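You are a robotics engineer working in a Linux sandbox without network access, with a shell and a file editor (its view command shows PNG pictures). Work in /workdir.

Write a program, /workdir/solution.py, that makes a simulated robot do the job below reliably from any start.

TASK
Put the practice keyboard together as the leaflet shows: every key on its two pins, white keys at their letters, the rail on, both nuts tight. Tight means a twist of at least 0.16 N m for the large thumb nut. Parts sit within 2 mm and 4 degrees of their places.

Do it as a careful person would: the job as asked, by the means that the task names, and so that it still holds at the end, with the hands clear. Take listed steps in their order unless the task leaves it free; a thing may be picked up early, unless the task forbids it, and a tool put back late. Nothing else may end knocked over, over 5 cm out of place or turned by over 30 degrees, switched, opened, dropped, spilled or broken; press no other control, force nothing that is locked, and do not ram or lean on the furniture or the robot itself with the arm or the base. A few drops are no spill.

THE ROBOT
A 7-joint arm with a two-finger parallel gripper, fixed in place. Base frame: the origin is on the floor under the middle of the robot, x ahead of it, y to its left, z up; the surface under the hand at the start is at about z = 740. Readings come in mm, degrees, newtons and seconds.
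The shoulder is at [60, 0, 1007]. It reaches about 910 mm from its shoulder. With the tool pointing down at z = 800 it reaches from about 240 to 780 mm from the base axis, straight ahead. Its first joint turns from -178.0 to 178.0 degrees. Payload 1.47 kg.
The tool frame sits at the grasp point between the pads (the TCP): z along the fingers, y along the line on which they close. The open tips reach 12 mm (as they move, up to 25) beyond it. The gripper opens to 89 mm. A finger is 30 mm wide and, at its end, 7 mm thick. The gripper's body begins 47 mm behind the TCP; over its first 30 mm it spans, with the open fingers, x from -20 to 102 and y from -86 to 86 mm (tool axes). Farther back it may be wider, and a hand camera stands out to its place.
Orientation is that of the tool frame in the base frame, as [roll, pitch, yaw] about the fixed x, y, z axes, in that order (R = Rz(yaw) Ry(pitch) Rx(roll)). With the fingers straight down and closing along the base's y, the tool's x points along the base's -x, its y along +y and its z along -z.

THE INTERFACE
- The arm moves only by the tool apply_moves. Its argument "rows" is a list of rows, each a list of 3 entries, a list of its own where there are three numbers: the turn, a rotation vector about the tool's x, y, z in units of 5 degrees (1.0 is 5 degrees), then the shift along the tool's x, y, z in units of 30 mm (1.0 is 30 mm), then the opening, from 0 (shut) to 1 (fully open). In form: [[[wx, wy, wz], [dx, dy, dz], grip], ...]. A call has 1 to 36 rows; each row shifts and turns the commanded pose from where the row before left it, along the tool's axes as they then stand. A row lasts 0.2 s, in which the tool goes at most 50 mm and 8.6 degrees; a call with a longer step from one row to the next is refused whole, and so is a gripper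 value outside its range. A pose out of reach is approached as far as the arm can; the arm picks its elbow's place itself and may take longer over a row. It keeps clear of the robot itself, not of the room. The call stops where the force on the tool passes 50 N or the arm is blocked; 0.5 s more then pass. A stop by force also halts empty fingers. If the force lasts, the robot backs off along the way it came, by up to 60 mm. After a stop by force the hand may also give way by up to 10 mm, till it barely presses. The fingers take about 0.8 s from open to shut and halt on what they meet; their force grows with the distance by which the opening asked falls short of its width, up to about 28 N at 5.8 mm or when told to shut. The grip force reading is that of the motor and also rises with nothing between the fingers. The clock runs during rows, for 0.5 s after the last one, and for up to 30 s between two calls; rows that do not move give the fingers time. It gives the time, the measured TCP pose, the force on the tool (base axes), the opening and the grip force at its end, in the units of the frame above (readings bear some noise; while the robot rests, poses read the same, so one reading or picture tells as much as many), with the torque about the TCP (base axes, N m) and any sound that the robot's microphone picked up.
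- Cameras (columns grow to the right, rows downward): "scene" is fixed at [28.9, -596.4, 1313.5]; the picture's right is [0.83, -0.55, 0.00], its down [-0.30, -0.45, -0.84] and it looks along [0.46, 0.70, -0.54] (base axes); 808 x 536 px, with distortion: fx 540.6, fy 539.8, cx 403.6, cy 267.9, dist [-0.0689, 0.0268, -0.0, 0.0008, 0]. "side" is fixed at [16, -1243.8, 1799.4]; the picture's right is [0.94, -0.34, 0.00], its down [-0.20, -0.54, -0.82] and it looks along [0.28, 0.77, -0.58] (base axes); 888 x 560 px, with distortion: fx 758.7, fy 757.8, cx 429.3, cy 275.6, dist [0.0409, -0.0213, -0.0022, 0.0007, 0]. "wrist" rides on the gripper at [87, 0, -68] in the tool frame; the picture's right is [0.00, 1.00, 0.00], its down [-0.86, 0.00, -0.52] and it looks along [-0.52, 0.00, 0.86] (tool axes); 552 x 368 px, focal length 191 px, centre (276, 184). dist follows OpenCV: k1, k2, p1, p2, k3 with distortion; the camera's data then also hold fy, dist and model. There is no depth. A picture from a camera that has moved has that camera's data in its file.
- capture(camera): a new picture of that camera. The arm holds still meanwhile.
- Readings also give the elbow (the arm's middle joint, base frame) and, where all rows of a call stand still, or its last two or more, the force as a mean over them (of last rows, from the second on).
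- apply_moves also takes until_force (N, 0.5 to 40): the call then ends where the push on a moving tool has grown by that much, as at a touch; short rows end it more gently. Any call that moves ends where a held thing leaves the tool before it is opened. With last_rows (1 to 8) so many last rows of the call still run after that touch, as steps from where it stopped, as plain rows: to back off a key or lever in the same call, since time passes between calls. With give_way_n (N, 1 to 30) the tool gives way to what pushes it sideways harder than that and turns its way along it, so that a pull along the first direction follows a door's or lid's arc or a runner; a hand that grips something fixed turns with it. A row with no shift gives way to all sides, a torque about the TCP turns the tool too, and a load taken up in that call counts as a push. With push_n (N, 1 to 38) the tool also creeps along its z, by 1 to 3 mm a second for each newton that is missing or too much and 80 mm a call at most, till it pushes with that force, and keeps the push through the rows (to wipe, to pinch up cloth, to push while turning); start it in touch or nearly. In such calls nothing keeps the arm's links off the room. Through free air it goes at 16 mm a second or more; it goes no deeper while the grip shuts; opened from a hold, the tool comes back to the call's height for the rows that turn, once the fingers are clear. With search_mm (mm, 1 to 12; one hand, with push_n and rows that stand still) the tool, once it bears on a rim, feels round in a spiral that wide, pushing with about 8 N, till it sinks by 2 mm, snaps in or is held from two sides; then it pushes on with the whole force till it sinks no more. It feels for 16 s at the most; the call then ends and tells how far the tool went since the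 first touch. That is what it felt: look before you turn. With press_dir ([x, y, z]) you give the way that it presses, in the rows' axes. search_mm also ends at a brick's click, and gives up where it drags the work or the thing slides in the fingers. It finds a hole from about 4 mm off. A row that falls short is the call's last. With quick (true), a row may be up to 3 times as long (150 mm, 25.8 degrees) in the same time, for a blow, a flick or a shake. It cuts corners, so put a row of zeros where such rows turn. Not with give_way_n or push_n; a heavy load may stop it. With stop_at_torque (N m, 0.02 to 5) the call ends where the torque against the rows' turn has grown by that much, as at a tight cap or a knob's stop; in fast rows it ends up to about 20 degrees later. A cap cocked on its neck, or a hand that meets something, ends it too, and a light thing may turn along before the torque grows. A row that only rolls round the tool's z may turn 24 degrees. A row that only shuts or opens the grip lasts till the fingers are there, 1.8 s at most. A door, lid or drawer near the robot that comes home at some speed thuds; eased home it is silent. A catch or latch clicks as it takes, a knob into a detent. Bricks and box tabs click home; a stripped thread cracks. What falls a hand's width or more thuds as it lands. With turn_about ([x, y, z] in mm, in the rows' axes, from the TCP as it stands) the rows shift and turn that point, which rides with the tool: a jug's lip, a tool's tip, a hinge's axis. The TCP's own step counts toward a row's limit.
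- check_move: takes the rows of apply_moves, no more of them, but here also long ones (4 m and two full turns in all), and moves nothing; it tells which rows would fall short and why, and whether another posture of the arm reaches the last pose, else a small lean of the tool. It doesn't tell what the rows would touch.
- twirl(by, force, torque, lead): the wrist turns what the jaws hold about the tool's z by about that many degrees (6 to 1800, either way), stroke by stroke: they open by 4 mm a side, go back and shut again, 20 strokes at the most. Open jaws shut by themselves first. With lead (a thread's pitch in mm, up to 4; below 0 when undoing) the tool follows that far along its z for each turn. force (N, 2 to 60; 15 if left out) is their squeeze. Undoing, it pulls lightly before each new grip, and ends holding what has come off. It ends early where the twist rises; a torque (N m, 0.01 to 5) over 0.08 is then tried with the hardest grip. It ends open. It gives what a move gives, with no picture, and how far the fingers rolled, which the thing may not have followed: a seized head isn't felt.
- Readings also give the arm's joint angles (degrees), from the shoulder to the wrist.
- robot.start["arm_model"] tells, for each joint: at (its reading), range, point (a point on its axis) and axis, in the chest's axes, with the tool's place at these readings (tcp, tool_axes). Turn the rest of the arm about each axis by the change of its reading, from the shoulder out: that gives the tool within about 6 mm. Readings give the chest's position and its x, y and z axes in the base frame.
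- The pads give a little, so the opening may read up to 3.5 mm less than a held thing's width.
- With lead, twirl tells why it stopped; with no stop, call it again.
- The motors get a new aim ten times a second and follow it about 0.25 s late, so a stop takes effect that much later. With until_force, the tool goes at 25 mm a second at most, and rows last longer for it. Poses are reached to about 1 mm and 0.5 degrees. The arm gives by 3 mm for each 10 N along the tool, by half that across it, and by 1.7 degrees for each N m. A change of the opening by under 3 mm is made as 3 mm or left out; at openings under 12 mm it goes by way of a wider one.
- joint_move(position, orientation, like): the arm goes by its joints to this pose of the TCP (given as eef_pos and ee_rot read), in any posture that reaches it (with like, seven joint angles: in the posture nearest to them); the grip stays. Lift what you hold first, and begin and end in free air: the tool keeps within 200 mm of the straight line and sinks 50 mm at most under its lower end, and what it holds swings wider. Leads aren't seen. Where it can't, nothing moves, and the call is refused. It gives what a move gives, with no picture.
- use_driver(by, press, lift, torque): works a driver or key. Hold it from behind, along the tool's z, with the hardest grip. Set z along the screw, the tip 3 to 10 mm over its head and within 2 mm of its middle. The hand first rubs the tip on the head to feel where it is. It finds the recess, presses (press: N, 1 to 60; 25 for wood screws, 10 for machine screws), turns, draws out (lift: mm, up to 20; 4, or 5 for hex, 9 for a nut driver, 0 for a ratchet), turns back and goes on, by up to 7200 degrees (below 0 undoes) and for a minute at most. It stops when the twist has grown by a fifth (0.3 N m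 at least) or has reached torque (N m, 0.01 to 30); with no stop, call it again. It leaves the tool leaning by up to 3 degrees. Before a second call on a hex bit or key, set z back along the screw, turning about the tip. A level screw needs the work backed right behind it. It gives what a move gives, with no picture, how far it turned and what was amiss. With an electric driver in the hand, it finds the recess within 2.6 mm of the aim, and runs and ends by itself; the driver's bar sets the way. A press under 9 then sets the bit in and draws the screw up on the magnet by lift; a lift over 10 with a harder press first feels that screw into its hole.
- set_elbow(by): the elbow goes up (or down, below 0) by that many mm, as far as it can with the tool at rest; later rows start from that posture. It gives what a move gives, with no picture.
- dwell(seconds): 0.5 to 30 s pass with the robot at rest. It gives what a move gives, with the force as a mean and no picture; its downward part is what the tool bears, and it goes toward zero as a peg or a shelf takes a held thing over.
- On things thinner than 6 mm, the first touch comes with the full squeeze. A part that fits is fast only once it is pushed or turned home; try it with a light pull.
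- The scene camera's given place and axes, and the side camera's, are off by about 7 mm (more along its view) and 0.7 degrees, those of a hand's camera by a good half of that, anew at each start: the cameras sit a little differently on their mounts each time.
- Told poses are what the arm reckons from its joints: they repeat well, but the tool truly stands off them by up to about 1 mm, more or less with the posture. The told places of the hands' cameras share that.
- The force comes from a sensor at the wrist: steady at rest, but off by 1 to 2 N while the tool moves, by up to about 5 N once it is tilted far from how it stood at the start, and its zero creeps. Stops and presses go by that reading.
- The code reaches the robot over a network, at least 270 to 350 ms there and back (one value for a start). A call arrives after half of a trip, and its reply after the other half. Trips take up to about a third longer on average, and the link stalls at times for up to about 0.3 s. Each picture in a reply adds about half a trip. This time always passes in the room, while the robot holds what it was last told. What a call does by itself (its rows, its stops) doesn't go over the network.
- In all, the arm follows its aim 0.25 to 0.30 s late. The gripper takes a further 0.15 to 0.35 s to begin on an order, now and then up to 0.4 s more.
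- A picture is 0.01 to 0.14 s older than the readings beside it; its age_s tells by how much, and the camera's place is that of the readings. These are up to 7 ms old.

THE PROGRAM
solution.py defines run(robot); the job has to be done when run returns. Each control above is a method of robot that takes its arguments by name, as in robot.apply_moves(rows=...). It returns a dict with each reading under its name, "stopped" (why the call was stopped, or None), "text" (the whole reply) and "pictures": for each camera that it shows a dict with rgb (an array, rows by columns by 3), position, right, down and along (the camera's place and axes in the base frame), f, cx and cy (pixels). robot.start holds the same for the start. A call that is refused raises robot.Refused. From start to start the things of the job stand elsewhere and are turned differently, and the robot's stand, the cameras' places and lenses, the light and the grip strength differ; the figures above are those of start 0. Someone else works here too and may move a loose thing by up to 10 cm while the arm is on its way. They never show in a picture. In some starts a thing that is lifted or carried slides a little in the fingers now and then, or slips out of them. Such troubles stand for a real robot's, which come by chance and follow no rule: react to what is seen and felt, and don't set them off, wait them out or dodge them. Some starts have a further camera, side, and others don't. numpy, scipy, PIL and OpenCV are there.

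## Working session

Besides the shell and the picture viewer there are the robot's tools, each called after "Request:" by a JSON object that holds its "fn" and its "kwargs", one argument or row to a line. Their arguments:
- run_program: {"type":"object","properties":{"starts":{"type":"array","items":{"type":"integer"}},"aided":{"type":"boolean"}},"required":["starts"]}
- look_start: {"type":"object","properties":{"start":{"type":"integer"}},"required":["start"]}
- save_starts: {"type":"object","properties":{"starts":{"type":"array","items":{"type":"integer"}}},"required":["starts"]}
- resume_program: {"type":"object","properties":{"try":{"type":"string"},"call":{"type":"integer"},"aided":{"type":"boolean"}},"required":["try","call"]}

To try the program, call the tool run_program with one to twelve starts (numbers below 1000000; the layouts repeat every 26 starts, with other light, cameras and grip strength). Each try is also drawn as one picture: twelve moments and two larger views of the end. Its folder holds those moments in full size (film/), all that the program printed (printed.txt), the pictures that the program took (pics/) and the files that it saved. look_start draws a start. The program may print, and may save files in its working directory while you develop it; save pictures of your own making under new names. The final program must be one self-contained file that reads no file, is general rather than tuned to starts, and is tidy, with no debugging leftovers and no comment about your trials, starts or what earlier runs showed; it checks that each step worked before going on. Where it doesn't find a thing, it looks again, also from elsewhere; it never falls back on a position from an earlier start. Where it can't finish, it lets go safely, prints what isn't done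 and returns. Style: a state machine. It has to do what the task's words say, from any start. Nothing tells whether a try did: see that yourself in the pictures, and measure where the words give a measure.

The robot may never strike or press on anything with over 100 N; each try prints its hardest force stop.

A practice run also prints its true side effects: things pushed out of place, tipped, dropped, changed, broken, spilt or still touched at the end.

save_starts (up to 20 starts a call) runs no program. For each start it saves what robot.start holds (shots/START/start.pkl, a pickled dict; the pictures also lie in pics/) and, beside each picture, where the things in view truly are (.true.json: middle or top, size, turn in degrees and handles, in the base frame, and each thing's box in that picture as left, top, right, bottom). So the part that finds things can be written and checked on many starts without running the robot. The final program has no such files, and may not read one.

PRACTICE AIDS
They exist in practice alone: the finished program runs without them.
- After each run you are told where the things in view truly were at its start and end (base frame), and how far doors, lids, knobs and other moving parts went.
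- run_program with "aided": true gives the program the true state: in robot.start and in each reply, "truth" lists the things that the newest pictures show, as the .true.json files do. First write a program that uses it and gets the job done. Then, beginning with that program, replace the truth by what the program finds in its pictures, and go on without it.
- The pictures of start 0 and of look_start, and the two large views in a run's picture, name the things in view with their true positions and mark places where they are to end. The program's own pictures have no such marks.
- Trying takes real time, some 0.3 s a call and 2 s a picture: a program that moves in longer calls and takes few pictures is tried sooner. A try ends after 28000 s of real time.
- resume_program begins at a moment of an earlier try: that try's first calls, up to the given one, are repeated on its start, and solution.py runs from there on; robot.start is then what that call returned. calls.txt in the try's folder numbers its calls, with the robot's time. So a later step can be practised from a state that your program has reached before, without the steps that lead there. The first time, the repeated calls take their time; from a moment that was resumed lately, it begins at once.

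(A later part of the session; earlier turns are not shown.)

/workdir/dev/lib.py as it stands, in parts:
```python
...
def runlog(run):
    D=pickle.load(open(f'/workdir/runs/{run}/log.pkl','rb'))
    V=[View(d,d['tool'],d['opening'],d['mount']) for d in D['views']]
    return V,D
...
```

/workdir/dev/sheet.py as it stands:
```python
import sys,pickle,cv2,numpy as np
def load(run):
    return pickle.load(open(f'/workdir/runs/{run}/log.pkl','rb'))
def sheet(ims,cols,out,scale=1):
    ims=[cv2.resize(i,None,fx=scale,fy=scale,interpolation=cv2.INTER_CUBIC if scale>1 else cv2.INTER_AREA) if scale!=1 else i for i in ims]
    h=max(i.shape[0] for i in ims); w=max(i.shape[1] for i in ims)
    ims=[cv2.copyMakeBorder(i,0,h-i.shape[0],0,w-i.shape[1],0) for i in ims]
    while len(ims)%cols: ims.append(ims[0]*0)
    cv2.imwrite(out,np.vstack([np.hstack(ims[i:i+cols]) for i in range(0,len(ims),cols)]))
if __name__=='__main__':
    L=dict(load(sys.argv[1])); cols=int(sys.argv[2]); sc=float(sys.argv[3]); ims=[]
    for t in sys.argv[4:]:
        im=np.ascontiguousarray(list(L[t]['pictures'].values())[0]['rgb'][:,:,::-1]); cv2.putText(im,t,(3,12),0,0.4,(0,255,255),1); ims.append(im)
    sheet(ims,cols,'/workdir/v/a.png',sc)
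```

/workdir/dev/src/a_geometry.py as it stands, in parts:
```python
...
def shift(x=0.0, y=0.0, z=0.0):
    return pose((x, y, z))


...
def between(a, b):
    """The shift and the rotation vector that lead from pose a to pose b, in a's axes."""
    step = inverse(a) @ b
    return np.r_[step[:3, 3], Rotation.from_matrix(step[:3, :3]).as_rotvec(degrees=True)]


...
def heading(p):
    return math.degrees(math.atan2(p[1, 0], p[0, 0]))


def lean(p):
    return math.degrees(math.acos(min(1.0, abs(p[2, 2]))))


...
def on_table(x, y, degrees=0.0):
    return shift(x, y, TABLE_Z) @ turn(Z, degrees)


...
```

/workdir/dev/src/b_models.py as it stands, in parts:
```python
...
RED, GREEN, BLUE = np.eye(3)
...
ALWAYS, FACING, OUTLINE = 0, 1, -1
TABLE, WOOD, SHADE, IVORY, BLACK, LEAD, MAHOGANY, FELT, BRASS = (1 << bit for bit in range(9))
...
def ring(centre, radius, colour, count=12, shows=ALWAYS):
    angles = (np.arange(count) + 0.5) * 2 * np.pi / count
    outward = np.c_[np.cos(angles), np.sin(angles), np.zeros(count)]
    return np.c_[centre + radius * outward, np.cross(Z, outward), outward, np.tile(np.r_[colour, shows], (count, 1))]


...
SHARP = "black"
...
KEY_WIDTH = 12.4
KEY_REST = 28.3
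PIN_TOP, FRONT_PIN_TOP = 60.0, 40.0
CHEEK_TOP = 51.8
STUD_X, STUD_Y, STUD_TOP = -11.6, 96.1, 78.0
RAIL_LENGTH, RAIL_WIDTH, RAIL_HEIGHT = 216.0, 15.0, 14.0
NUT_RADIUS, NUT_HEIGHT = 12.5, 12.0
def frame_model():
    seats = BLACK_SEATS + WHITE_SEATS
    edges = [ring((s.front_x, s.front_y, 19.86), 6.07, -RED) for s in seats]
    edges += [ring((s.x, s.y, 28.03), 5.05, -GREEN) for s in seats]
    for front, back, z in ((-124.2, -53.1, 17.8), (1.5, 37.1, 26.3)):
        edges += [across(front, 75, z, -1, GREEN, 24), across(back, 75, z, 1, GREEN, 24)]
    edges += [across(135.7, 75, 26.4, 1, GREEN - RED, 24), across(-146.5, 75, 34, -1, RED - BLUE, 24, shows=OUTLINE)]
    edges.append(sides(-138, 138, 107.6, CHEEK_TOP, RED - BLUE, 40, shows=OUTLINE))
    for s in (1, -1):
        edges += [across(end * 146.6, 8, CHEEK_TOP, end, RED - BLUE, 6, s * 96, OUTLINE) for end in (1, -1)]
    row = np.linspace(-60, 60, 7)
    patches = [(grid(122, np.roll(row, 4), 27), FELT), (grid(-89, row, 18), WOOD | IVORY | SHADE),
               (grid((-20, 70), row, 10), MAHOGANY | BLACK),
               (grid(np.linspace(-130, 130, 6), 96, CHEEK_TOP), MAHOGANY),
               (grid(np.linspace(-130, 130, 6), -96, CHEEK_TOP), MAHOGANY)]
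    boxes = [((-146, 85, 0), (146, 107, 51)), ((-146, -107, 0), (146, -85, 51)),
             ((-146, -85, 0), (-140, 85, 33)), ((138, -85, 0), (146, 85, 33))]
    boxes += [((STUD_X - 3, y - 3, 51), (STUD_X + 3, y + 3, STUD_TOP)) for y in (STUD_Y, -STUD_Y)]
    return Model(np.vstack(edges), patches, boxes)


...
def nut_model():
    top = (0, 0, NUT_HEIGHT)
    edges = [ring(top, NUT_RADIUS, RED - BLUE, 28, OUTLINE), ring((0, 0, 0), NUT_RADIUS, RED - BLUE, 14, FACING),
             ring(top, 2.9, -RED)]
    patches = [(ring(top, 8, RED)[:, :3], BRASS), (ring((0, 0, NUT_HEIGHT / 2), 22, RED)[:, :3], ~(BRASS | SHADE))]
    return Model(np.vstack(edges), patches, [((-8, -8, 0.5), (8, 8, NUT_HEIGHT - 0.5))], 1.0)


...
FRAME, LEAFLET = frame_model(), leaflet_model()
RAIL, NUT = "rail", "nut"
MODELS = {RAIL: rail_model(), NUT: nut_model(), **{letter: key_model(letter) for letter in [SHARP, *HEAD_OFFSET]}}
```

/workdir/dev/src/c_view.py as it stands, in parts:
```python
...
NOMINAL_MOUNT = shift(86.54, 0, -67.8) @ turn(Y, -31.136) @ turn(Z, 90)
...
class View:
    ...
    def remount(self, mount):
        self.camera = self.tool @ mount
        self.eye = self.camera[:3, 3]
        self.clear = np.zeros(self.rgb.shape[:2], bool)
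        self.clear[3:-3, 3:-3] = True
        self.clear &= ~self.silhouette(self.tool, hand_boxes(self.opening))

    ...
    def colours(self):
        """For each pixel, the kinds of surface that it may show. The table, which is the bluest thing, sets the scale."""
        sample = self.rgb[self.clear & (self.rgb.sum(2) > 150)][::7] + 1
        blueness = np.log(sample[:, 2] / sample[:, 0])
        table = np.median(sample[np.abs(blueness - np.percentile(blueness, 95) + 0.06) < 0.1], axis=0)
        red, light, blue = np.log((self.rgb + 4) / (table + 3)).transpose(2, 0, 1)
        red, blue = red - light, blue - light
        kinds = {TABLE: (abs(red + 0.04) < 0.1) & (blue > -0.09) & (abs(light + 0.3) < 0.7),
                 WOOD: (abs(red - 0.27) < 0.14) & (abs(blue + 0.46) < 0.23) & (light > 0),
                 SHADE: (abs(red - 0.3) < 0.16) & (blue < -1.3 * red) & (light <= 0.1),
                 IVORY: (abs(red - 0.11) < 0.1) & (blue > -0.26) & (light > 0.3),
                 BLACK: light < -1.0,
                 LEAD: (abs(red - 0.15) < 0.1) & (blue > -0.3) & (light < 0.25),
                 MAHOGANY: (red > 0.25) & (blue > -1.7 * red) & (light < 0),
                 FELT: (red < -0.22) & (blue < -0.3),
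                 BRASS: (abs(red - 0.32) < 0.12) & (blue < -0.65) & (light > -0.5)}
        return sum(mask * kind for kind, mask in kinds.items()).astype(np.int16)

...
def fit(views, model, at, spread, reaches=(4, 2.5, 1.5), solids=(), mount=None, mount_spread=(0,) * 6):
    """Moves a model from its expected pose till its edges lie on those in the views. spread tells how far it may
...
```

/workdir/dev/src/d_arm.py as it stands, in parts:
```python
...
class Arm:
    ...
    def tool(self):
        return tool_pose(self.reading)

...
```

View /workdir/v/a.png

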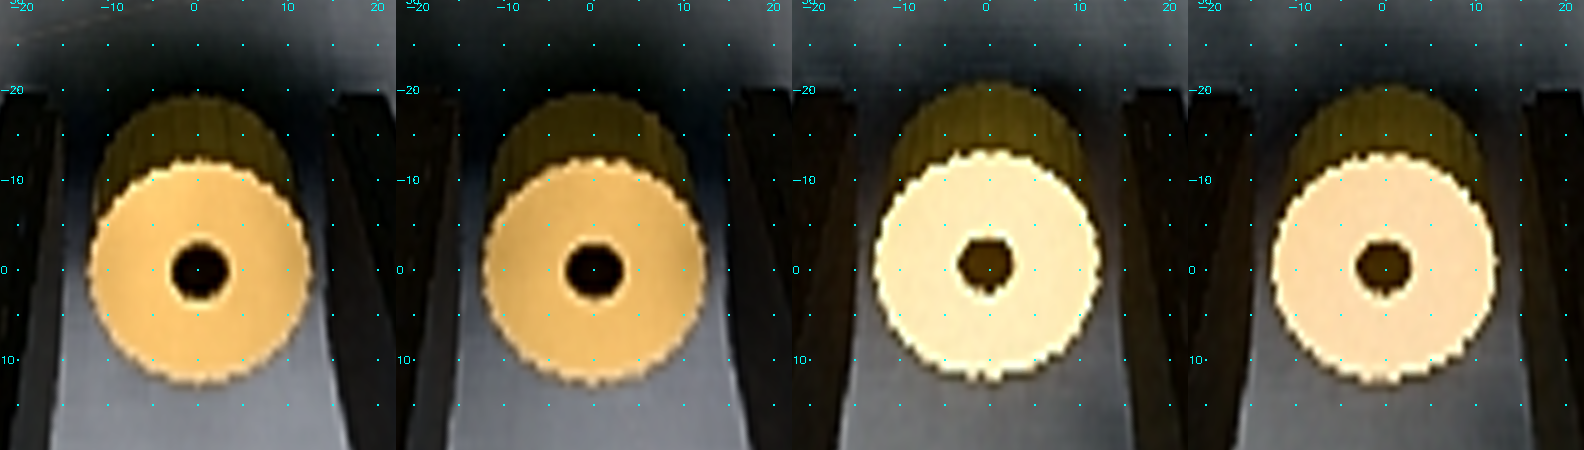

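```bash
cd /workdir/dev; python - <<'E'
p='src/b_models.py'; s=open(p).read()
s=s.replace("19.86), 6.07","19.06), 6.07").replace("28.03), 5.05","27.23), 5.05").replace("(-124.2, -53.1, 17.8), (1.5, 37.1, 26.3)","(-124.2, -53.1, 17.0), (1.5, 37.1, 25.5)")
s=s.replace("135.7, 75, 26.4","135.7, 75, 25.6").replace("-146.5, 75, 34,","-146.5, 75, 33.2,").replace("CHEEK_TOP = 51.8","CHEEK_TOP = 51.0").replace("KEY_REST = 28.3","KEY_REST = 27.5")
s=s.replace("PIN_TOP, FRONT_PIN_TOP = 60.0, 40.0","PIN_TOP = 59.0").replace("-11.6, 96.1, 78.0","-11.6, 96.1, 77.0")
s=s.replace("""ring((0, 0, 0), NUT_RADIUS, RED - BLUE, 14, FACING),
             ring(top, 2.9, -RED)]""","""ring(top, NUT_RADIUS, RED, 14, FACING), ring(top, 2.95, -RED, 16)]""")
s=s.replace("[:, :3], BRASS), (ring((0, 0, NUT_HEIGHT / 2), 22, RED)[:, :3], ~(BRASS | SHADE))]","[:, :3], BRASS | WOOD),\n               (ring((0, 0, NUT_HEIGHT / 2), 22, RED)[:, :3], ~(BRASS | WOOD | SHADE))]")
open(p,'w').write(s)
p='src/c_view.py'; s=open(p).read()
s=s.replace("(abs(blue + 0.46) < 0.23) & (light > 0),","(abs(blue + 0.46) < 0.23) & (light > -0.2),")
open(p,'w').write(s)
E
cat > w10.py <<'E'
from lib import *
from w8 import start_truth
for run in ('011_start0','011_start10','011_start16','011_start13'):
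    V,D=runlog(run); fr=D['frame']
    for v in V[2:6]: v.remount(NOMINAL_MOUNT)
    f=fit(V[2:6],FRAME,on_table(*fr[:2,3],heading(fr)),(8,8,0,.1,.1,2),(12,9,6,4,2.5,1.5,1.5),mount=NOMINAL_MOUNT,mount_spread=(5,5,5,.7,.7,.7))
    print(run,f.match,between(NOMINAL_MOUNT,f.mount),f.at[:3,3],heading(f.at)); fr=f.at; R={}
    for i,v in enumerate(V[11:]):
        h=v.tool[2,3]-740
        if lean(v.tool)>1 or not 17<v.opening<34 or h>50: continue
        v.remount(f.mount); best=None
        for name,M in MODELS.items():
            gx={SHARP:3,RAIL:0,NUT:0}.get(name,-2); at=on_table(*v.tool[:2,3],heading(v.tool))@shift(-gx)
            a=fit([v],M,at,(2,1,0,0,0,1*(name!=NUT)))
            if a.count>25 and (best is None or a.match>best[0].match): best=a,name
        if best and best[0].match>.7:
            a,name=best; b=fit([v],MODELS[name],a.at,(3,1,3,.5,2,.5*(name!=NUT))); R.setdefault(name if name in (SHARP,RAIL,NUT) else 'white',[]).append(np.r_[between(a.at,b.at),a.match,b.match])
    for k,r in R.items(): print('  ',k,len(r),np.mean(r,0),np.std(r,0)[[0,2,4]])
E
python w10.py
```

```text
011_start0 0.8996929375639714 [-5.01 -1.75  1.24 -0.17  0.21  0.19] [528.29 118.58 740.  ] -8.598954119481796
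   black 5 [ 0.08  0.02  0.23  0.04 -0.03  0.    0.93  0.94] [0.09 0.32 0.09]
   white 7 [ 0.06  0.04  0.42  0.06  0.11 -0.01  0.88  0.95] [0.09 0.21 0.1 ]
   rail 1 [-0.    0.03  0.36  0.04  0.06  0.    1.    1.  ] [0. 0. 0.]
   nut 2 [-0.11 -0.01 -0.13  0.02 -0.18  0.    1.    1.  ] [0.06 0.06 0.01]
011_start10 0.8949843260188087 [ 2.33 -6.39 -2.16 -0.11  0.08 -0.45] [504.07 110.71 740.  ] 0.23385644240513317
   black 5 [-0.06 -0.02 -0.05 -0.07  0.06 -0.    0.94  0.94] [0.1  0.19 0.05]
   white 7 [-0.07 -0.01 -0.08 -0.05  0.34  0.01  0.89  0.94] [0.05 0.29 0.04]
   rail 1 [ 0.03 -0.   -0.24 -0.03  0.15  0.    1.    1.  ] [0. 0. 0.]
   nut 3 [ 0.45 -0.02  0.58  0.02  0.55 -0.    0.95  0.96] [0.99 0.99 0.63]
011_start16 0.8251928020565553 [-3.01  2.27 -3.59  0.16  0.05 -0.11] [415.88   9.15 740.  ] -0.028899827114115508
   black 5 [ 0.28 -0.    0.46 -0.04 -0.32  0.01  0.97  0.97] [0.1  0.22 0.11]
   white 4 [-0.04  0.01  0.04  0.    0.32 -0.02  0.97  0.99] [0.01 0.05 0.02]
011_start13 0.8766133195663397 [ 8.13 -1.87  2.88  0.31 -0.1   0.31] [467.73  66.85 740.  ] -6.335045648636194
   black 4 [ 0.29 -0.07  0.4  -0.09 -0.31 -0.02  0.95  0.95] [0.05 0.12 0.11]
   white 3 [ 0.02 -0.07  0.53 -0.06  0.17  0.01  0.85  0.92] [0.01 0.23 0.12]
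```

```bash
cd /workdir/dev && wc -l src/*.py dbg.py && cat src/a_geometry.py src/b_models.py
```

```text
   84 src/a_geometry.py
  159 src/b_models.py
  263 src/c_view.py
  154 src/d_arm.py
  183 src/e_plan.py
  251 src/f_job.py
   66 dbg.py
 1160 total
"""Puts the practice keyboard together: black keys, white keys, the stop rail and the two thumb nuts.

Everything is found with the wrist camera. Parts are spotted by their colours and then measured by fitting
the edges of a model to the picture. Lengths are in mm and angles in degrees; poses are 4 x 4 matrices.
"""
import math
from dataclasses import dataclass
from enum import Enum, auto
from functools import cached_property, lru_cache
from itertools import product

import cv2
import numpy as np
from scipy.optimize import linear_sum_assignment
from scipy.spatial.transform import Rotation

# ---------------------------------------------------------------------------------------------- geometry

X, Y, Z = np.eye(3)
TABLE_Z = 740.0


def pose(position=(0, 0, 0), axes=np.eye(3)):
    result = np.eye(4)
    result[:3, :3], result[:3, 3] = axes, position
    return result


def shift(x=0.0, y=0.0, z=0.0):
    return pose((x, y, z))


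def turn(axis, degrees):
    return pose(axes=Rotation.from_rotvec(np.multiply(axis, degrees), degrees=True).as_matrix())


def twist(step):
    """The pose for a shift and a rotation vector, given as six numbers."""
    return pose(step[:3], Rotation.from_rotvec(step[3:], degrees=True).as_matrix())


def between(a, b):
    """The shift and the rotation vector that lead from pose a to pose b, in a's axes."""
    step = inverse(a) @ b
    return np.r_[step[:3, 3], Rotation.from_matrix(step[:3, :3]).as_rotvec(degrees=True)]


def inverse(p):
    return pose(-p[:3, :3].T @ p[:3, 3], p[:3, :3].T)


def place(p, points):
    return np.asarray(points, float) @ p[:3, :3].T + p[:3, 3]


def heading(p):
    return math.degrees(math.atan2(p[1, 0], p[0, 0]))


def lean(p):
    return math.degrees(math.acos(min(1.0, abs(p[2, 2]))))


def wrap(degrees):
    return (degrees + 180) % 360 - 180


def on_table(x, y, degrees=0.0):
    return shift(x, y, TABLE_Z) @ turn(Z, degrees)


def raised(p, height):
    return shift(z=height) @ p


def grid(xs, ys, zs):
    return np.array([(x, y, z) for x in np.atleast_1d(xs) for y in np.atleast_1d(ys) for z in np.atleast_1d(zs)], float)


def corners(box):
    return grid(*zip(*box))


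DOWN = turn(X, 180)


# ------------------------------------------------------------------------------------------------ models
# In the frame and in a key, x runs from the front to the back, y to the left and z up from the underside.
# A key's origin lies under its balance hole. The rail lies along its own x.

RED, GREEN, BLUE = np.eye(3)
GREY = np.ones(3) / 3
ALWAYS, FACING, OUTLINE = 0, 1, -1
TABLE, WOOD, SHADE, IVORY, BLACK, LEAD, MAHOGANY, FELT, BRASS = (1 << bit for bit in range(9))


@dataclass(eq=False)
class Model:
    """edges: rows of point, tangent, outward normal, the colour in which the inside is brighter, and when it shows.
    patches: groups of points, each with the colours expected there; a search starts from the first point.
    boxes: the solid, each box as its lowest and highest corner. turns: the headings that look different."""
    edges: np.ndarray
    patches: list
    boxes: list
    turns: float = 360.0

    @cached_property
    def core(self):
        """Points along the middle of the boxes."""
        return np.vstack([grid(np.arange(low[0], high[0], 8), (low[1] + high[1]) / 2, (low[2] + high[2]) / 2)
                          for low, high in self.boxes])


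def line(a, b, outward, colour, count, shows=ALWAYS):
    a, b = np.array(a, float), np.array(b, float)
    points = a + np.outer((np.arange(count) + 0.5) / count, b - a)
    return np.c_[points, np.tile(np.r_[(b - a) / np.linalg.norm(b - a), outward, colour, shows], (count, 1))]


def ring(centre, radius, colour, count=12, shows=ALWAYS):
    angles = (np.arange(count) + 0.5) * 2 * np.pi / count
    outward = np.c_[np.cos(angles), np.sin(angles), np.zeros(count)]
    return np.c_[centre + radius * outward, np.cross(Z, outward), outward, np.tile(np.r_[colour, shows], (count, 1))]


def sides(front, back, half, z, colour, count, middle=0.0, shows=ALWAYS):
    return np.vstack([line((front, middle + s * half, z), (back, middle + s * half, z), s * Y, colour, count, shows)
                      for s in (1, -1)])


def across(x, half, z, outward, colour, count, middle=0.0, shows=ALWAYS):
    return line((x, middle - half, z), (x, middle + half, z), outward * X, colour, count, shows)


@dataclass(frozen=True)
class Seat:
    """Where a key belongs: its balance pin, and its front pin."""
    letter: str
    x: float
    y: float
    front_x: float
    front_y: float


SHARP = "black"
BLACK_SEATS = [Seat(SHARP, 27.5, y, -66.5, y) for y in (61.1, 32.9, -8.39, -35.25, -62.11)]
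WHITE_SEATS = [Seat(letter, 11.5, y, -110.5, 70.5 - 23.5 * i)
               for i, (letter, y) in enumerate(zip("CDEFGAB", (75.2, 47.0, 18.8, 5.04, -21.82, -48.68, -75.54)))]
HEAD_OFFSET = {seat.letter: seat.front_y - seat.y for seat in WHITE_SEATS}
LETTER_HUE = dict(C=(-8, 21), D=(26, 12), E=(54, 15), F=(128, 38), G=(191, 22), A=(230, 16), B=(280, 32))
DISC_X = -123.6
KEY_WIDTH = 12.4
KEY_REST = 27.5
PIN_TOP = 59.0
CHEEK_TOP = 51.0
STUD_X, STUD_Y, STUD_TOP = -11.6, 96.1, 77.0
RAIL_LENGTH, RAIL_WIDTH, RAIL_HEIGHT = 216.0, 15.0, 14.0
NUT_RADIUS, NUT_HEIGHT = 12.5, 12.0


def frame_model():
    seats = BLACK_SEATS + WHITE_SEATS
    edges = [ring((s.front_x, s.front_y, 19.06), 6.07, -RED) for s in seats]
    edges += [ring((s.x, s.y, 27.23), 5.05, -GREEN) for s in seats]
    for front, back, z in ((-124.2, -53.1, 17.0), (1.5, 37.1, 25.5)):
        edges += [across(front, 75, z, -1, GREEN, 24), across(back, 75, z, 1, GREEN, 24)]
    edges += [across(135.7, 75, 25.6, 1, GREEN - RED, 24), across(-146.5, 75, 33.2, -1, RED - BLUE, 24, shows=OUTLINE)]
    edges.append(sides(-138, 138, 107.6, CHEEK_TOP, RED - BLUE, 40, shows=OUTLINE))
    for s in (1, -1):
        edges += [across(end * 146.6, 8, CHEEK_TOP, end, RED - BLUE, 6, s * 96, OUTLINE) for end in (1, -1)]
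    row = np.linspace(-60, 60, 7)
    patches = [(grid(122, np.roll(row, 4), 27), FELT), (grid(-89, row, 18), WOOD | IVORY | SHADE),
               (grid((-20, 70), row, 10), MAHOGANY | BLACK),
               (grid(np.linspace(-130, 130, 6), 96, CHEEK_TOP), MAHOGANY),
               (grid(np.linspace(-130, 130, 6), -96, CHEEK_TOP), MAHOGANY)]
    boxes = [((-146, 85, 0), (146, 107, 51)), ((-146, -107, 0), (146, -85, 51)),
             ((-146, -85, 0), (-140, 85, 33)), ((138, -85, 0), (146, 85, 33))]
    boxes += [((STUD_X - 3, y - 3, 51), (STUD_X + 3, y + 3, STUD_TOP)) for y in (STUD_Y, -STUD_Y)]
    return Model(np.vstack(edges), patches, boxes)


def key_model(letter):
    half = KEY_WIDTH / 2
    lead, tail = (76.4, 110) if letter == SHARP else (92.5, 126)
    edges = [sides(17, lead - 4, half, 18, RED, 20), sides(-11, 11, half - 0.1, 26.8, RED, 6),
             ring((0, 0, 26.8), 2.0, -RED), across(lead, 4, 18, -1, BLUE - RED, 8, shows=FACING),
             across(lead, 4, 23, -1, BLUE - RED, 8, shows=OUTLINE)]
    boxes = [((-12, -5.5, 0), (12, 5.5, 26)), ((lead + 1, -5, 0), (tail - 4, 5, 22))]
    patches = [(np.vstack([(40, 0, 18), grid(np.linspace(22, lead - 7, 5), (-2.5, 2.5), 18)]), WOOD),
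               (grid(lead + np.array([4, 15, 26]), (-1.5, 1.5), 23), LEAD)]
    if letter == SHARP:
        edges += [sides(-46, -17, half, 18, RED, 8), across(-50, 3.5, 18, 1, -RED, 8, shows=FACING),
                  across(-50, 3.5, 31, 1, -RED, 8, shows=OUTLINE)]
        boxes += [((-110, -5.5, 0), (tail, 5.5, 17)), ((-108, -4.5, 0), (-51, 4.5, 30))]
        patches += [(grid((-38, -29, -20), (-2, 2), 18), WOOD),
                    (grid((-54, -64, -75), (-1.5, 1.5), 31), BLACK | LEAD),
                    (grid((-86, -95, -104), (-1.5, 1.5), 31), BLACK | LEAD)]
    else:
        head = HEAD_OFFSET[letter]
        edges += [sides(-92, -34, half, 19.5, GREEN, 16), across(-32.4, 4, 19.5, 1, BLUE, 8),
                  sides(-143, -97, 11.3, 19.5, GREEN, 12, head), across(-145.5, 9, 19.5, -1, GREEN, 6, head),
                  ring((DISC_X, head, 19.5), 7.8, -1.5 * GREY)]
        boxes += [((-96, -5.5, 0), (tail, 5.5, 17)), ((-144, head - 10.5, 0), (-96, head + 10.5, 18.5))]
        patches += [(grid(np.linspace(-90, -36, 5), (-2.5, 2.5), 19.5), IVORY),
                    (grid((-141, -136, -108, -101), (head - 3, head + 3), 19.5), IVORY)]
    return Model(np.vstack(edges), patches, boxes)


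def rail_model():
    end, half, top = RAIL_LENGTH / 2, RAIL_WIDTH / 2, RAIL_HEIGHT
    edges = [sides(2 - end, end - 2, half, top, RED - BLUE, 30, shows=OUTLINE)]
    edges.append(sides(2 - end, end - 2, half, 0, RED - BLUE, 15, shows=FACING))
    for s in (1, -1):
        edges += [ring((s * STUD_Y, 0, top), 3.5, -2 * RED), across(s * end, 6, top, s, RED - BLUE, 5, shows=OUTLINE),
                  across(s * end, 6, 0, s, RED - BLUE, 5, shows=FACING)]
    patches = [(grid((0, -20, 20, -40, 40), (0, -3, 3), top), MAHOGANY)]
    patches += [(grid(s * np.array([60, 75, 88, 104]), (-3, 3), top), MAHOGANY) for s in (1, -1)]
    patches += [(grid(np.linspace(-95, 95, 8), s * 22, top / 2), TABLE | WOOD | IVORY) for s in (1, -1)]
    patches += [(grid(s * np.array([118, 124]), (-3, 3), top / 2), ~MAHOGANY) for s in (1, -1)]
    return Model(np.vstack(edges), patches, [((1 - end, 0.6 - half, 0.3), (end - 1, half - 0.6, top - 0.6))], 180.0)


def nut_model():
    top = (0, 0, NUT_HEIGHT)
    edges = [ring(top, NUT_RADIUS, RED - BLUE, 28, OUTLINE), ring(top, NUT_RADIUS, RED, 14, FACING), ring(top, 2.95, -RED, 16)]
    patches = [(ring(top, 8, RED)[:, :3], BRASS | WOOD),
               (ring((0, 0, NUT_HEIGHT / 2), 22, RED)[:, :3], ~(BRASS | WOOD | SHADE))]
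    return Model(np.vstack(edges), patches, [((-8, -8, 0.5), (8, 8, NUT_HEIGHT - 0.5))], 1.0)


def leaflet_model():
    """The leaflet leans back on its foot. Its origin is the middle of its lower edge."""
    half, row = 211, np.roll(np.linspace(-195, 195, 13), 7)
    patches = [(grid(2, row, 5), IVORY), (grid(-12, row, 0), ~IVORY)]
    for s in (1, -1):
        patches += [(grid(2, s * np.array([190, 197, 204]), 5), IVORY), (grid(0, s * np.array([220, 227, 234]), 0), TABLE)]
    boxes = [((0.36 * z, -half - 6, z), (190, half + 6, z + 30)) for z in range(0, 300, 30)]
    return Model(across(0, half - 5, 0, -1, RED, 40), patches, boxes)


FRAME, LEAFLET = frame_model(), leaflet_model()
RAIL, NUT = "rail", "nut"
MODELS = {RAIL: rail_model(), NUT: nut_model(), **{letter: key_model(letter) for letter in [SHARP, *HEAD_OFFSET]}}
```

```bash
cd /workdir/dev && cat src/c_view.py
```

```text
# ------------------------------------------------------------------------------------------------ vision

NOMINAL_MOUNT = shift(86.54, 0, -67.8) @ turn(Y, -31.136) @ turn(Z, 90)


def hand_boxes(opening):
    """The fingers, their links and the gripper's body, in the tool's axes."""
    inner, tip = opening / 2, 25.5 - 13 * max(0.0, (opening - 30) / 59) ** 2
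    right = [((-14, inner + 0.5, tip - 45), (14, inner + 8, tip)), ((-11, inner + 2, tip - 45), (11, inner + 15, tip - 10)),
             ((-14, inner + 3, tip - 60), (14, inner + 21, tip - 36)), ((-14, inner + 3, -60), (14, inner + 32, tip - 55)),
             ((-14, inner + 3, -70), (14, inner + 60, tip - 70))]
    left = [((x0, -y1, z0), (x1, -y0, z1)) for (x0, y0, z0), (x1, y1, z1) in right]
    return right + left + [((-40, -55, -80), (38, 55, -50))]


class View:
    """A picture of the wrist camera, with the pose of the tool and the camera's place on it."""

    def __init__(self, picture, tool, opening, mount):
        self.rgb = picture["rgb"].astype(np.float32)
        self.focal, self.centre = picture["f"], np.array([picture["cx"], picture["cy"]]) - 0.5
        self.tool, self.opening, self.chances = tool, opening, {}
        self.remount(mount)

    def remount(self, mount):
        self.camera = self.tool @ mount
        self.eye = self.camera[:3, 3]
        self.clear = np.zeros(self.rgb.shape[:2], bool)
        self.clear[3:-3, 3:-3] = True
        self.clear &= ~self.silhouette(self.tool, hand_boxes(self.opening))

    @cached_property
    def colours(self):
        """For each pixel, the kinds of surface that it may show. The table, which is the bluest thing, sets the scale."""
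        sample = self.rgb[self.clear & (self.rgb.sum(2) > 150)][::7] + 1
        blueness = np.log(sample[:, 2] / sample[:, 0])
        table = np.median(sample[np.abs(blueness - np.percentile(blueness, 95) + 0.06) < 0.1], axis=0)
        red, light, blue = np.log((self.rgb + 4) / (table + 3)).transpose(2, 0, 1)
        red, blue = red - light, blue - light
        kinds = {TABLE: (abs(red + 0.04) < 0.1) & (blue > -0.09) & (abs(light + 0.3) < 0.7),
                 WOOD: (abs(red - 0.27) < 0.14) & (abs(blue + 0.46) < 0.23) & (light > -0.2),
                 SHADE: (abs(red - 0.3) < 0.16) & (blue < -1.3 * red) & (light <= 0.1),
                 IVORY: (abs(red - 0.11) < 0.1) & (blue > -0.26) & (light > 0.3),
                 BLACK: light < -1.0,
                 LEAD: (abs(red - 0.15) < 0.1) & (blue > -0.3) & (light < 0.25),
                 MAHOGANY: (red > 0.25) & (blue > -1.7 * red) & (light < 0),
                 FELT: (red < -0.22) & (blue < -0.3),
                 BRASS: (abs(red - 0.32) < 0.12) & (blue < -0.65) & (light > -0.5)}
        return sum(mask * kind for kind, mask in kinds.items()).astype(np.int16)

    def chance(self, kinds):
        """For each pixel: 1 where it shows one of these kinds of surface, 0 where not, and a half where it is hidden."""
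        if kinds not in self.chances:
            self.chances[kinds] = np.where(self.clear, (self.colours & kinds) != 0, 0.5).astype(np.float32)
        return self.chances[kinds]

    def project(self, points):
        local = (points - self.eye) @ self.camera[:3, :3]
        return self.focal * local[..., :2] / np.maximum(local[..., 2:], 1.0) + self.centre

    def on_level(self, pixels, z):
        """The points at height z that show at these pixels."""
        rays = np.c_[(pixels - self.centre) / self.focal, np.ones(len(pixels))] @ self.camera[:3, :3].T
        return self.eye + rays * ((z - self.eye[2]) / np.minimum(rays[:, 2], -1e-3))[:, None]

    def silhouette(self, at, boxes):
        mask = np.zeros(self.rgb.shape[:2], np.uint8)
        for box in boxes:
            cv2.fillConvexPoly(mask, cv2.convexHull(self.project(place(at, corners(box))).round().astype(np.int32)), 1)
        return mask > 0

    def lookup(self, image, points):
        """The values of an image that has the picture's size, where these points show."""
        pixels = self.project(points).round().astype(int)
        return image[np.clip(pixels[..., 1], 0, image.shape[0] - 1), np.clip(pixels[..., 0], 0, image.shape[1] - 1)]

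    def sees(self, points, solids=()):
        """Which points are in the picture, and hidden neither by the hand nor by the (pose, model) pairs given."""
        seen = self.lookup(self.clear, points)
        for at, model in solids:
            local = place(inverse(at), points)
            rays = place(inverse(at), self.eye) - local
            rays[np.abs(rays) < 1e-9] = 1e-9
            for low, high in model.boxes:
                a, b = (low - local) / rays, (high - local) / rays
                enter, leave = np.minimum(a, b).max(1), np.maximum(a, b).min(1)
                seen &= (leave <= np.maximum(enter, 0)) | (enter >= 1)
        return seen

    def find_edges(self, at, edges, reach, solids):
        """Looks for the edges across their expected places. Gives which are in view, which were found, where, and
        their normals in the picture."""
        points = place(at, edges[:, :3])
        tangent, outward = edges[:, 3:6] @ at[:3, :3].T, edges[:, 6:9] @ at[:3, :3].T
        facing = np.sign(((self.eye - points) * outward).sum(1))
        seen = self.sees(points, solids) & (edges[:, 12] * facing >= 0)
        pixels = self.project(points)
        along = self.project(points + 0.1 * tangent) - pixels
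        along /= np.linalg.norm(along, axis=1, keepdims=True) + 1e-12
        normal = np.c_[-along[:, 1], along[:, 0]]
        normal *= np.sign(((self.project(points + 0.1 * outward) - pixels) * normal).sum(1, keepdims=True))
        steps = np.arange(-reach - 1.5, reach + 1.51, 0.25)
        probes = (pixels[:, None, None] + steps[:, None, None] * normal[:, None, None]
                  + np.array([[-1.0], [0.0], [1.0]]) * along[:, None, None]).reshape(len(edges), -1, 2).astype(np.float32)
        colours = cv2.remap(self.rgb, probes, None, cv2.INTER_LINEAR).reshape(len(edges), len(steps), 3, 3).mean(2)
        profile = (colours * edges[:, None, 9:12]).sum(2)
        drop, steps = (profile[:, :-6] + profile[:, 1:-5] - profile[:, 5:-1] - profile[:, 6:]) / 2, steps[3:-3]
        best = np.argmax((drop * np.exp(-0.35 * (steps / reach) ** 2))[:, 1:-1], axis=1) + 1
        before, peak, after = (drop[np.arange(len(edges)), best + i] for i in (-1, 0, 1))
        offset = steps[best] + np.clip((before - after) / np.minimum(before - 2 * peak + after, -1e-6), -2, 2) / 8
        found = seen & (peak > 7) & (np.abs(offset) < reach)
        return seen, found, pixels + offset[:, None] * normal, normal


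@dataclass
class Fit:
    at: np.ndarray
    mount: np.ndarray
    match: float
    count: int


def fit(views, model, at, spread, reaches=(4, 2.5, 1.5), solids=(), mount=None, mount_spread=(0,) * 6):
    """Moves a model from its expected pose till its edges lie on those in the views. spread tells how far it may
    be off along and about its own axes; the same goes for the camera's mount, if that is to be found as well."""
    spread = np.maximum(np.r_[spread, mount_spread], 1e-4)
    moved, errors, in_view = np.zeros(12), np.zeros(0), 0
    for reach in reaches:
        now = at @ twist(moved[:6])
        found = [view.find_edges(now, model.edges, reach, [(now, model), *solids]) for view in views]
        in_view = sum(seen.sum() for seen, *_ in found)
        for _ in range(4):
            slopes, errors = [], []
            for view, (_, ok, target, normal) in zip(views, found):
                relative = inverse(view.camera) @ at @ twist(moved[:6])
                points, normal = model.edges[ok, :3], normal[ok]
                local = place(relative, points)
                ray = local[:, :2] / local[:, 2:]
                errors.append(((view.focal * ray + view.centre - target[ok]) * normal).sum(1))
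                slope = np.c_[normal, -(normal * ray).sum(1)] * view.focal / local[:, 2:]
                own = slope @ relative[:3, :3]
                slopes.append(np.c_[own, np.radians(np.cross(points, own)), -slope, -np.radians(np.cross(local, slope))])
            slopes, errors = np.vstack(slopes), np.concatenate(errors)
            weights = 1 / (1 + (3 * errors / reach) ** 2) / 0.6 ** 2
            moved -= np.linalg.solve(slopes.T @ (slopes * weights[:, None]) + np.diag(spread ** -2),
                                     slopes.T @ (weights * errors) + moved / spread ** 2)
            if mount is not None:
                for view in views:
                    view.remount(mount @ twist(moved[6:]))
    good = int((np.abs(errors) < 0.8).sum())
    return Fit(at @ twist(moved[:6]), None if mount is None else mount @ twist(moved[6:]), good / max(in_view, 1), good)


def colour_score(view, model, poses):
    """How well the colours fit the model at each of these poses, from 0 to 1."""
    shares = [view.lookup(view.chance(kinds), points @ poses[:, :3, :3].transpose(0, 2, 1) + poses[:, None, :3, 3]).mean(1)
              for points, kinds in model.patches]
    return (np.mean(shares, axis=0) + np.min(shares, axis=0)) / 2


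def search(view, model, base=on_table(0, 0), least=0.66, most=14):
    """The poses at which the model may lie in the view, best first. base gives its height and which side is up."""
    anchor = place(base, model.patches[0][0][0])
    seeds = view.on_level(np.argwhere(view.chance(model.patches[0][1]) == 1)[:, ::-1], anchor[2])
    seeds = seeds[np.linalg.norm(seeds[:, :2] - view.eye[:2], axis=1) < 1.7 * (view.eye[2] - anchor[2])]
    seeds = np.unique((seeds * (1, 1, 0) / 3).round(), axis=0) * 3
    found = []
    for angle in np.arange(0, model.turns, 2.5):
        turned, spots = turn(Z, angle) @ shift(-anchor[0], -anchor[1]) @ base, seeds
        for points, kinds in model.patches[::-1]:
            probes = place(turned, points[len(points) // 4::len(points) // 2])
            spots = spots[view.lookup(view.chance(kinds), probes + spots[:, None]).any(1)]
        found.append(np.tile(turned, (len(spots), 1, 1)))
        found[-1][:, :3, 3] += spots
    poses = np.concatenate(found)
    scores = colour_score(view, model, poses)
    best = []
    while len(best) < most and len(scores) and scores.max() >= least:
        top = poses[scores.argmax()]
        offsets = np.abs((poses[:, :3, 3] - top[:3, 3]) @ top[:3, :3])
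        alike = (offsets < (24, 14, 14)).all(1) & (poses[:, :3, 0] @ top[:3, 0] > 0.95)
        ties = poses[alike & (scores > scores.max() - 0.03)]
        best.append(pose(ties[:, :3, 3].mean(0), Rotation.from_matrix(ties[:, :3, :3]).mean().as_matrix()))
        poses, scores = poses[~alike], scores[~alike]
    return best


def letter_misfit(view, at, letter, solids=()):
    """How far the hue of the disc on the key at this pose is from that letter's; 1 is still fine. None if hidden."""
    head = HEAD_OFFSET[letter]
    disc = place(at, np.vstack([ring((DISC_X, head, 19.5), radius, RED, 16)[:, :3] for radius in (3, 4.5, 6)]))
    ivory = place(at, grid((-110, -106, -102), head + np.array([-4, 0, 4]), 19.5))
    disc, ivory = (view.lookup(view.rgb, points[view.sees(points, solids)]) for points in (disc, ivory))
    if len(disc) < 32 or len(ivory) < 5:
        return None
    tint = disc[np.argsort(disc.min(1))[:len(disc) // 3]].mean(0) / (np.median(ivory, axis=0) + 1)
    hue, saturation, _ = cv2.cvtColor(tint.astype(np.float32)[None, None], cv2.COLOR_RGB2HSV)[0, 0]
    return abs(wrap(hue - LETTER_HUE[letter][0])) / LETTER_HUE[letter][1] + 2 * (saturation < 0.1)


def read_letter(view, at, spread, solids):
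    """Tries each white key at about this pose. Gives the letter that fits by its outline and hue, or None, and the fit."""
    fits = {letter: fit([view], MODELS[letter], at, spread, solids=solids) for letter in HEAD_OFFSET}
    order = sorted(fits, key=lambda letter: -fits[letter].match)
    for letter in order:
        misfit = letter_misfit(view, fits[letter].at, letter, solids)
        if misfit is not None and misfit < 1 and fits[letter].match > fits[order[0]].match - 0.04:
            return letter, fits[letter]
    return None, fits[order[0]]


@dataclass(eq=False)
class Part:
    """A loose part as last seen. A white key whose letter has not been read has no name."""
    name: str
    at: np.ndarray
    trust: float = 0.0

    @property
    def model(self):
        return MODELS[self.name or "D"]

    @property
    def solid(self):
        return self.at, self.model

    def overlaps(self, other):
        return (distance_to(other.solid, place(self.at, self.model.core)) < 2).mean() > 0.25


def distance_to(solid, points):
    at, model = solid
    local = place(inverse(at), points)
    return np.min([np.linalg.norm(local - np.clip(local, low, high), axis=1) for low, high in model.boxes], axis=0)


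def distinct(parts):
    """Of parts that take up the same room, only the most trusted one is real."""
    kept = []
    for part in sorted(parts, key=lambda p: -p.trust):
        if not any(part.overlaps(other) for other in kept):
            kept.append(part)
    return kept


def find_parts(view, frame):
    """The keys, the rail and the nuts that lie on the table in a view."""
    parts, solids = [], [(frame, FRAME)]
    for kind in (SHARP, "D", RAIL, NUT):
        spread = np.array([4, 3, 0, 0, 0, 3 * (kind != NUT)])
        for at in search(view, MODELS[kind]):
            if (np.abs(place(inverse(frame), at[:3, 3])[:2]) < (160, 110)).all():
                continue
            if kind == "D":
                name, found = read_letter(view, at, spread, solids)
            else:
                name, found = kind, fit([view], MODELS[kind], at, spread, solids=solids)
            score = colour_score(view, MODELS[name or kind], found.at[None])[0]
            if score > 0.72 and found.match > 0.45:
                parts.append(Part(name, found.at, 2 * score + found.match + 0.3 * bool(name)))
    return distinct(parts)
```

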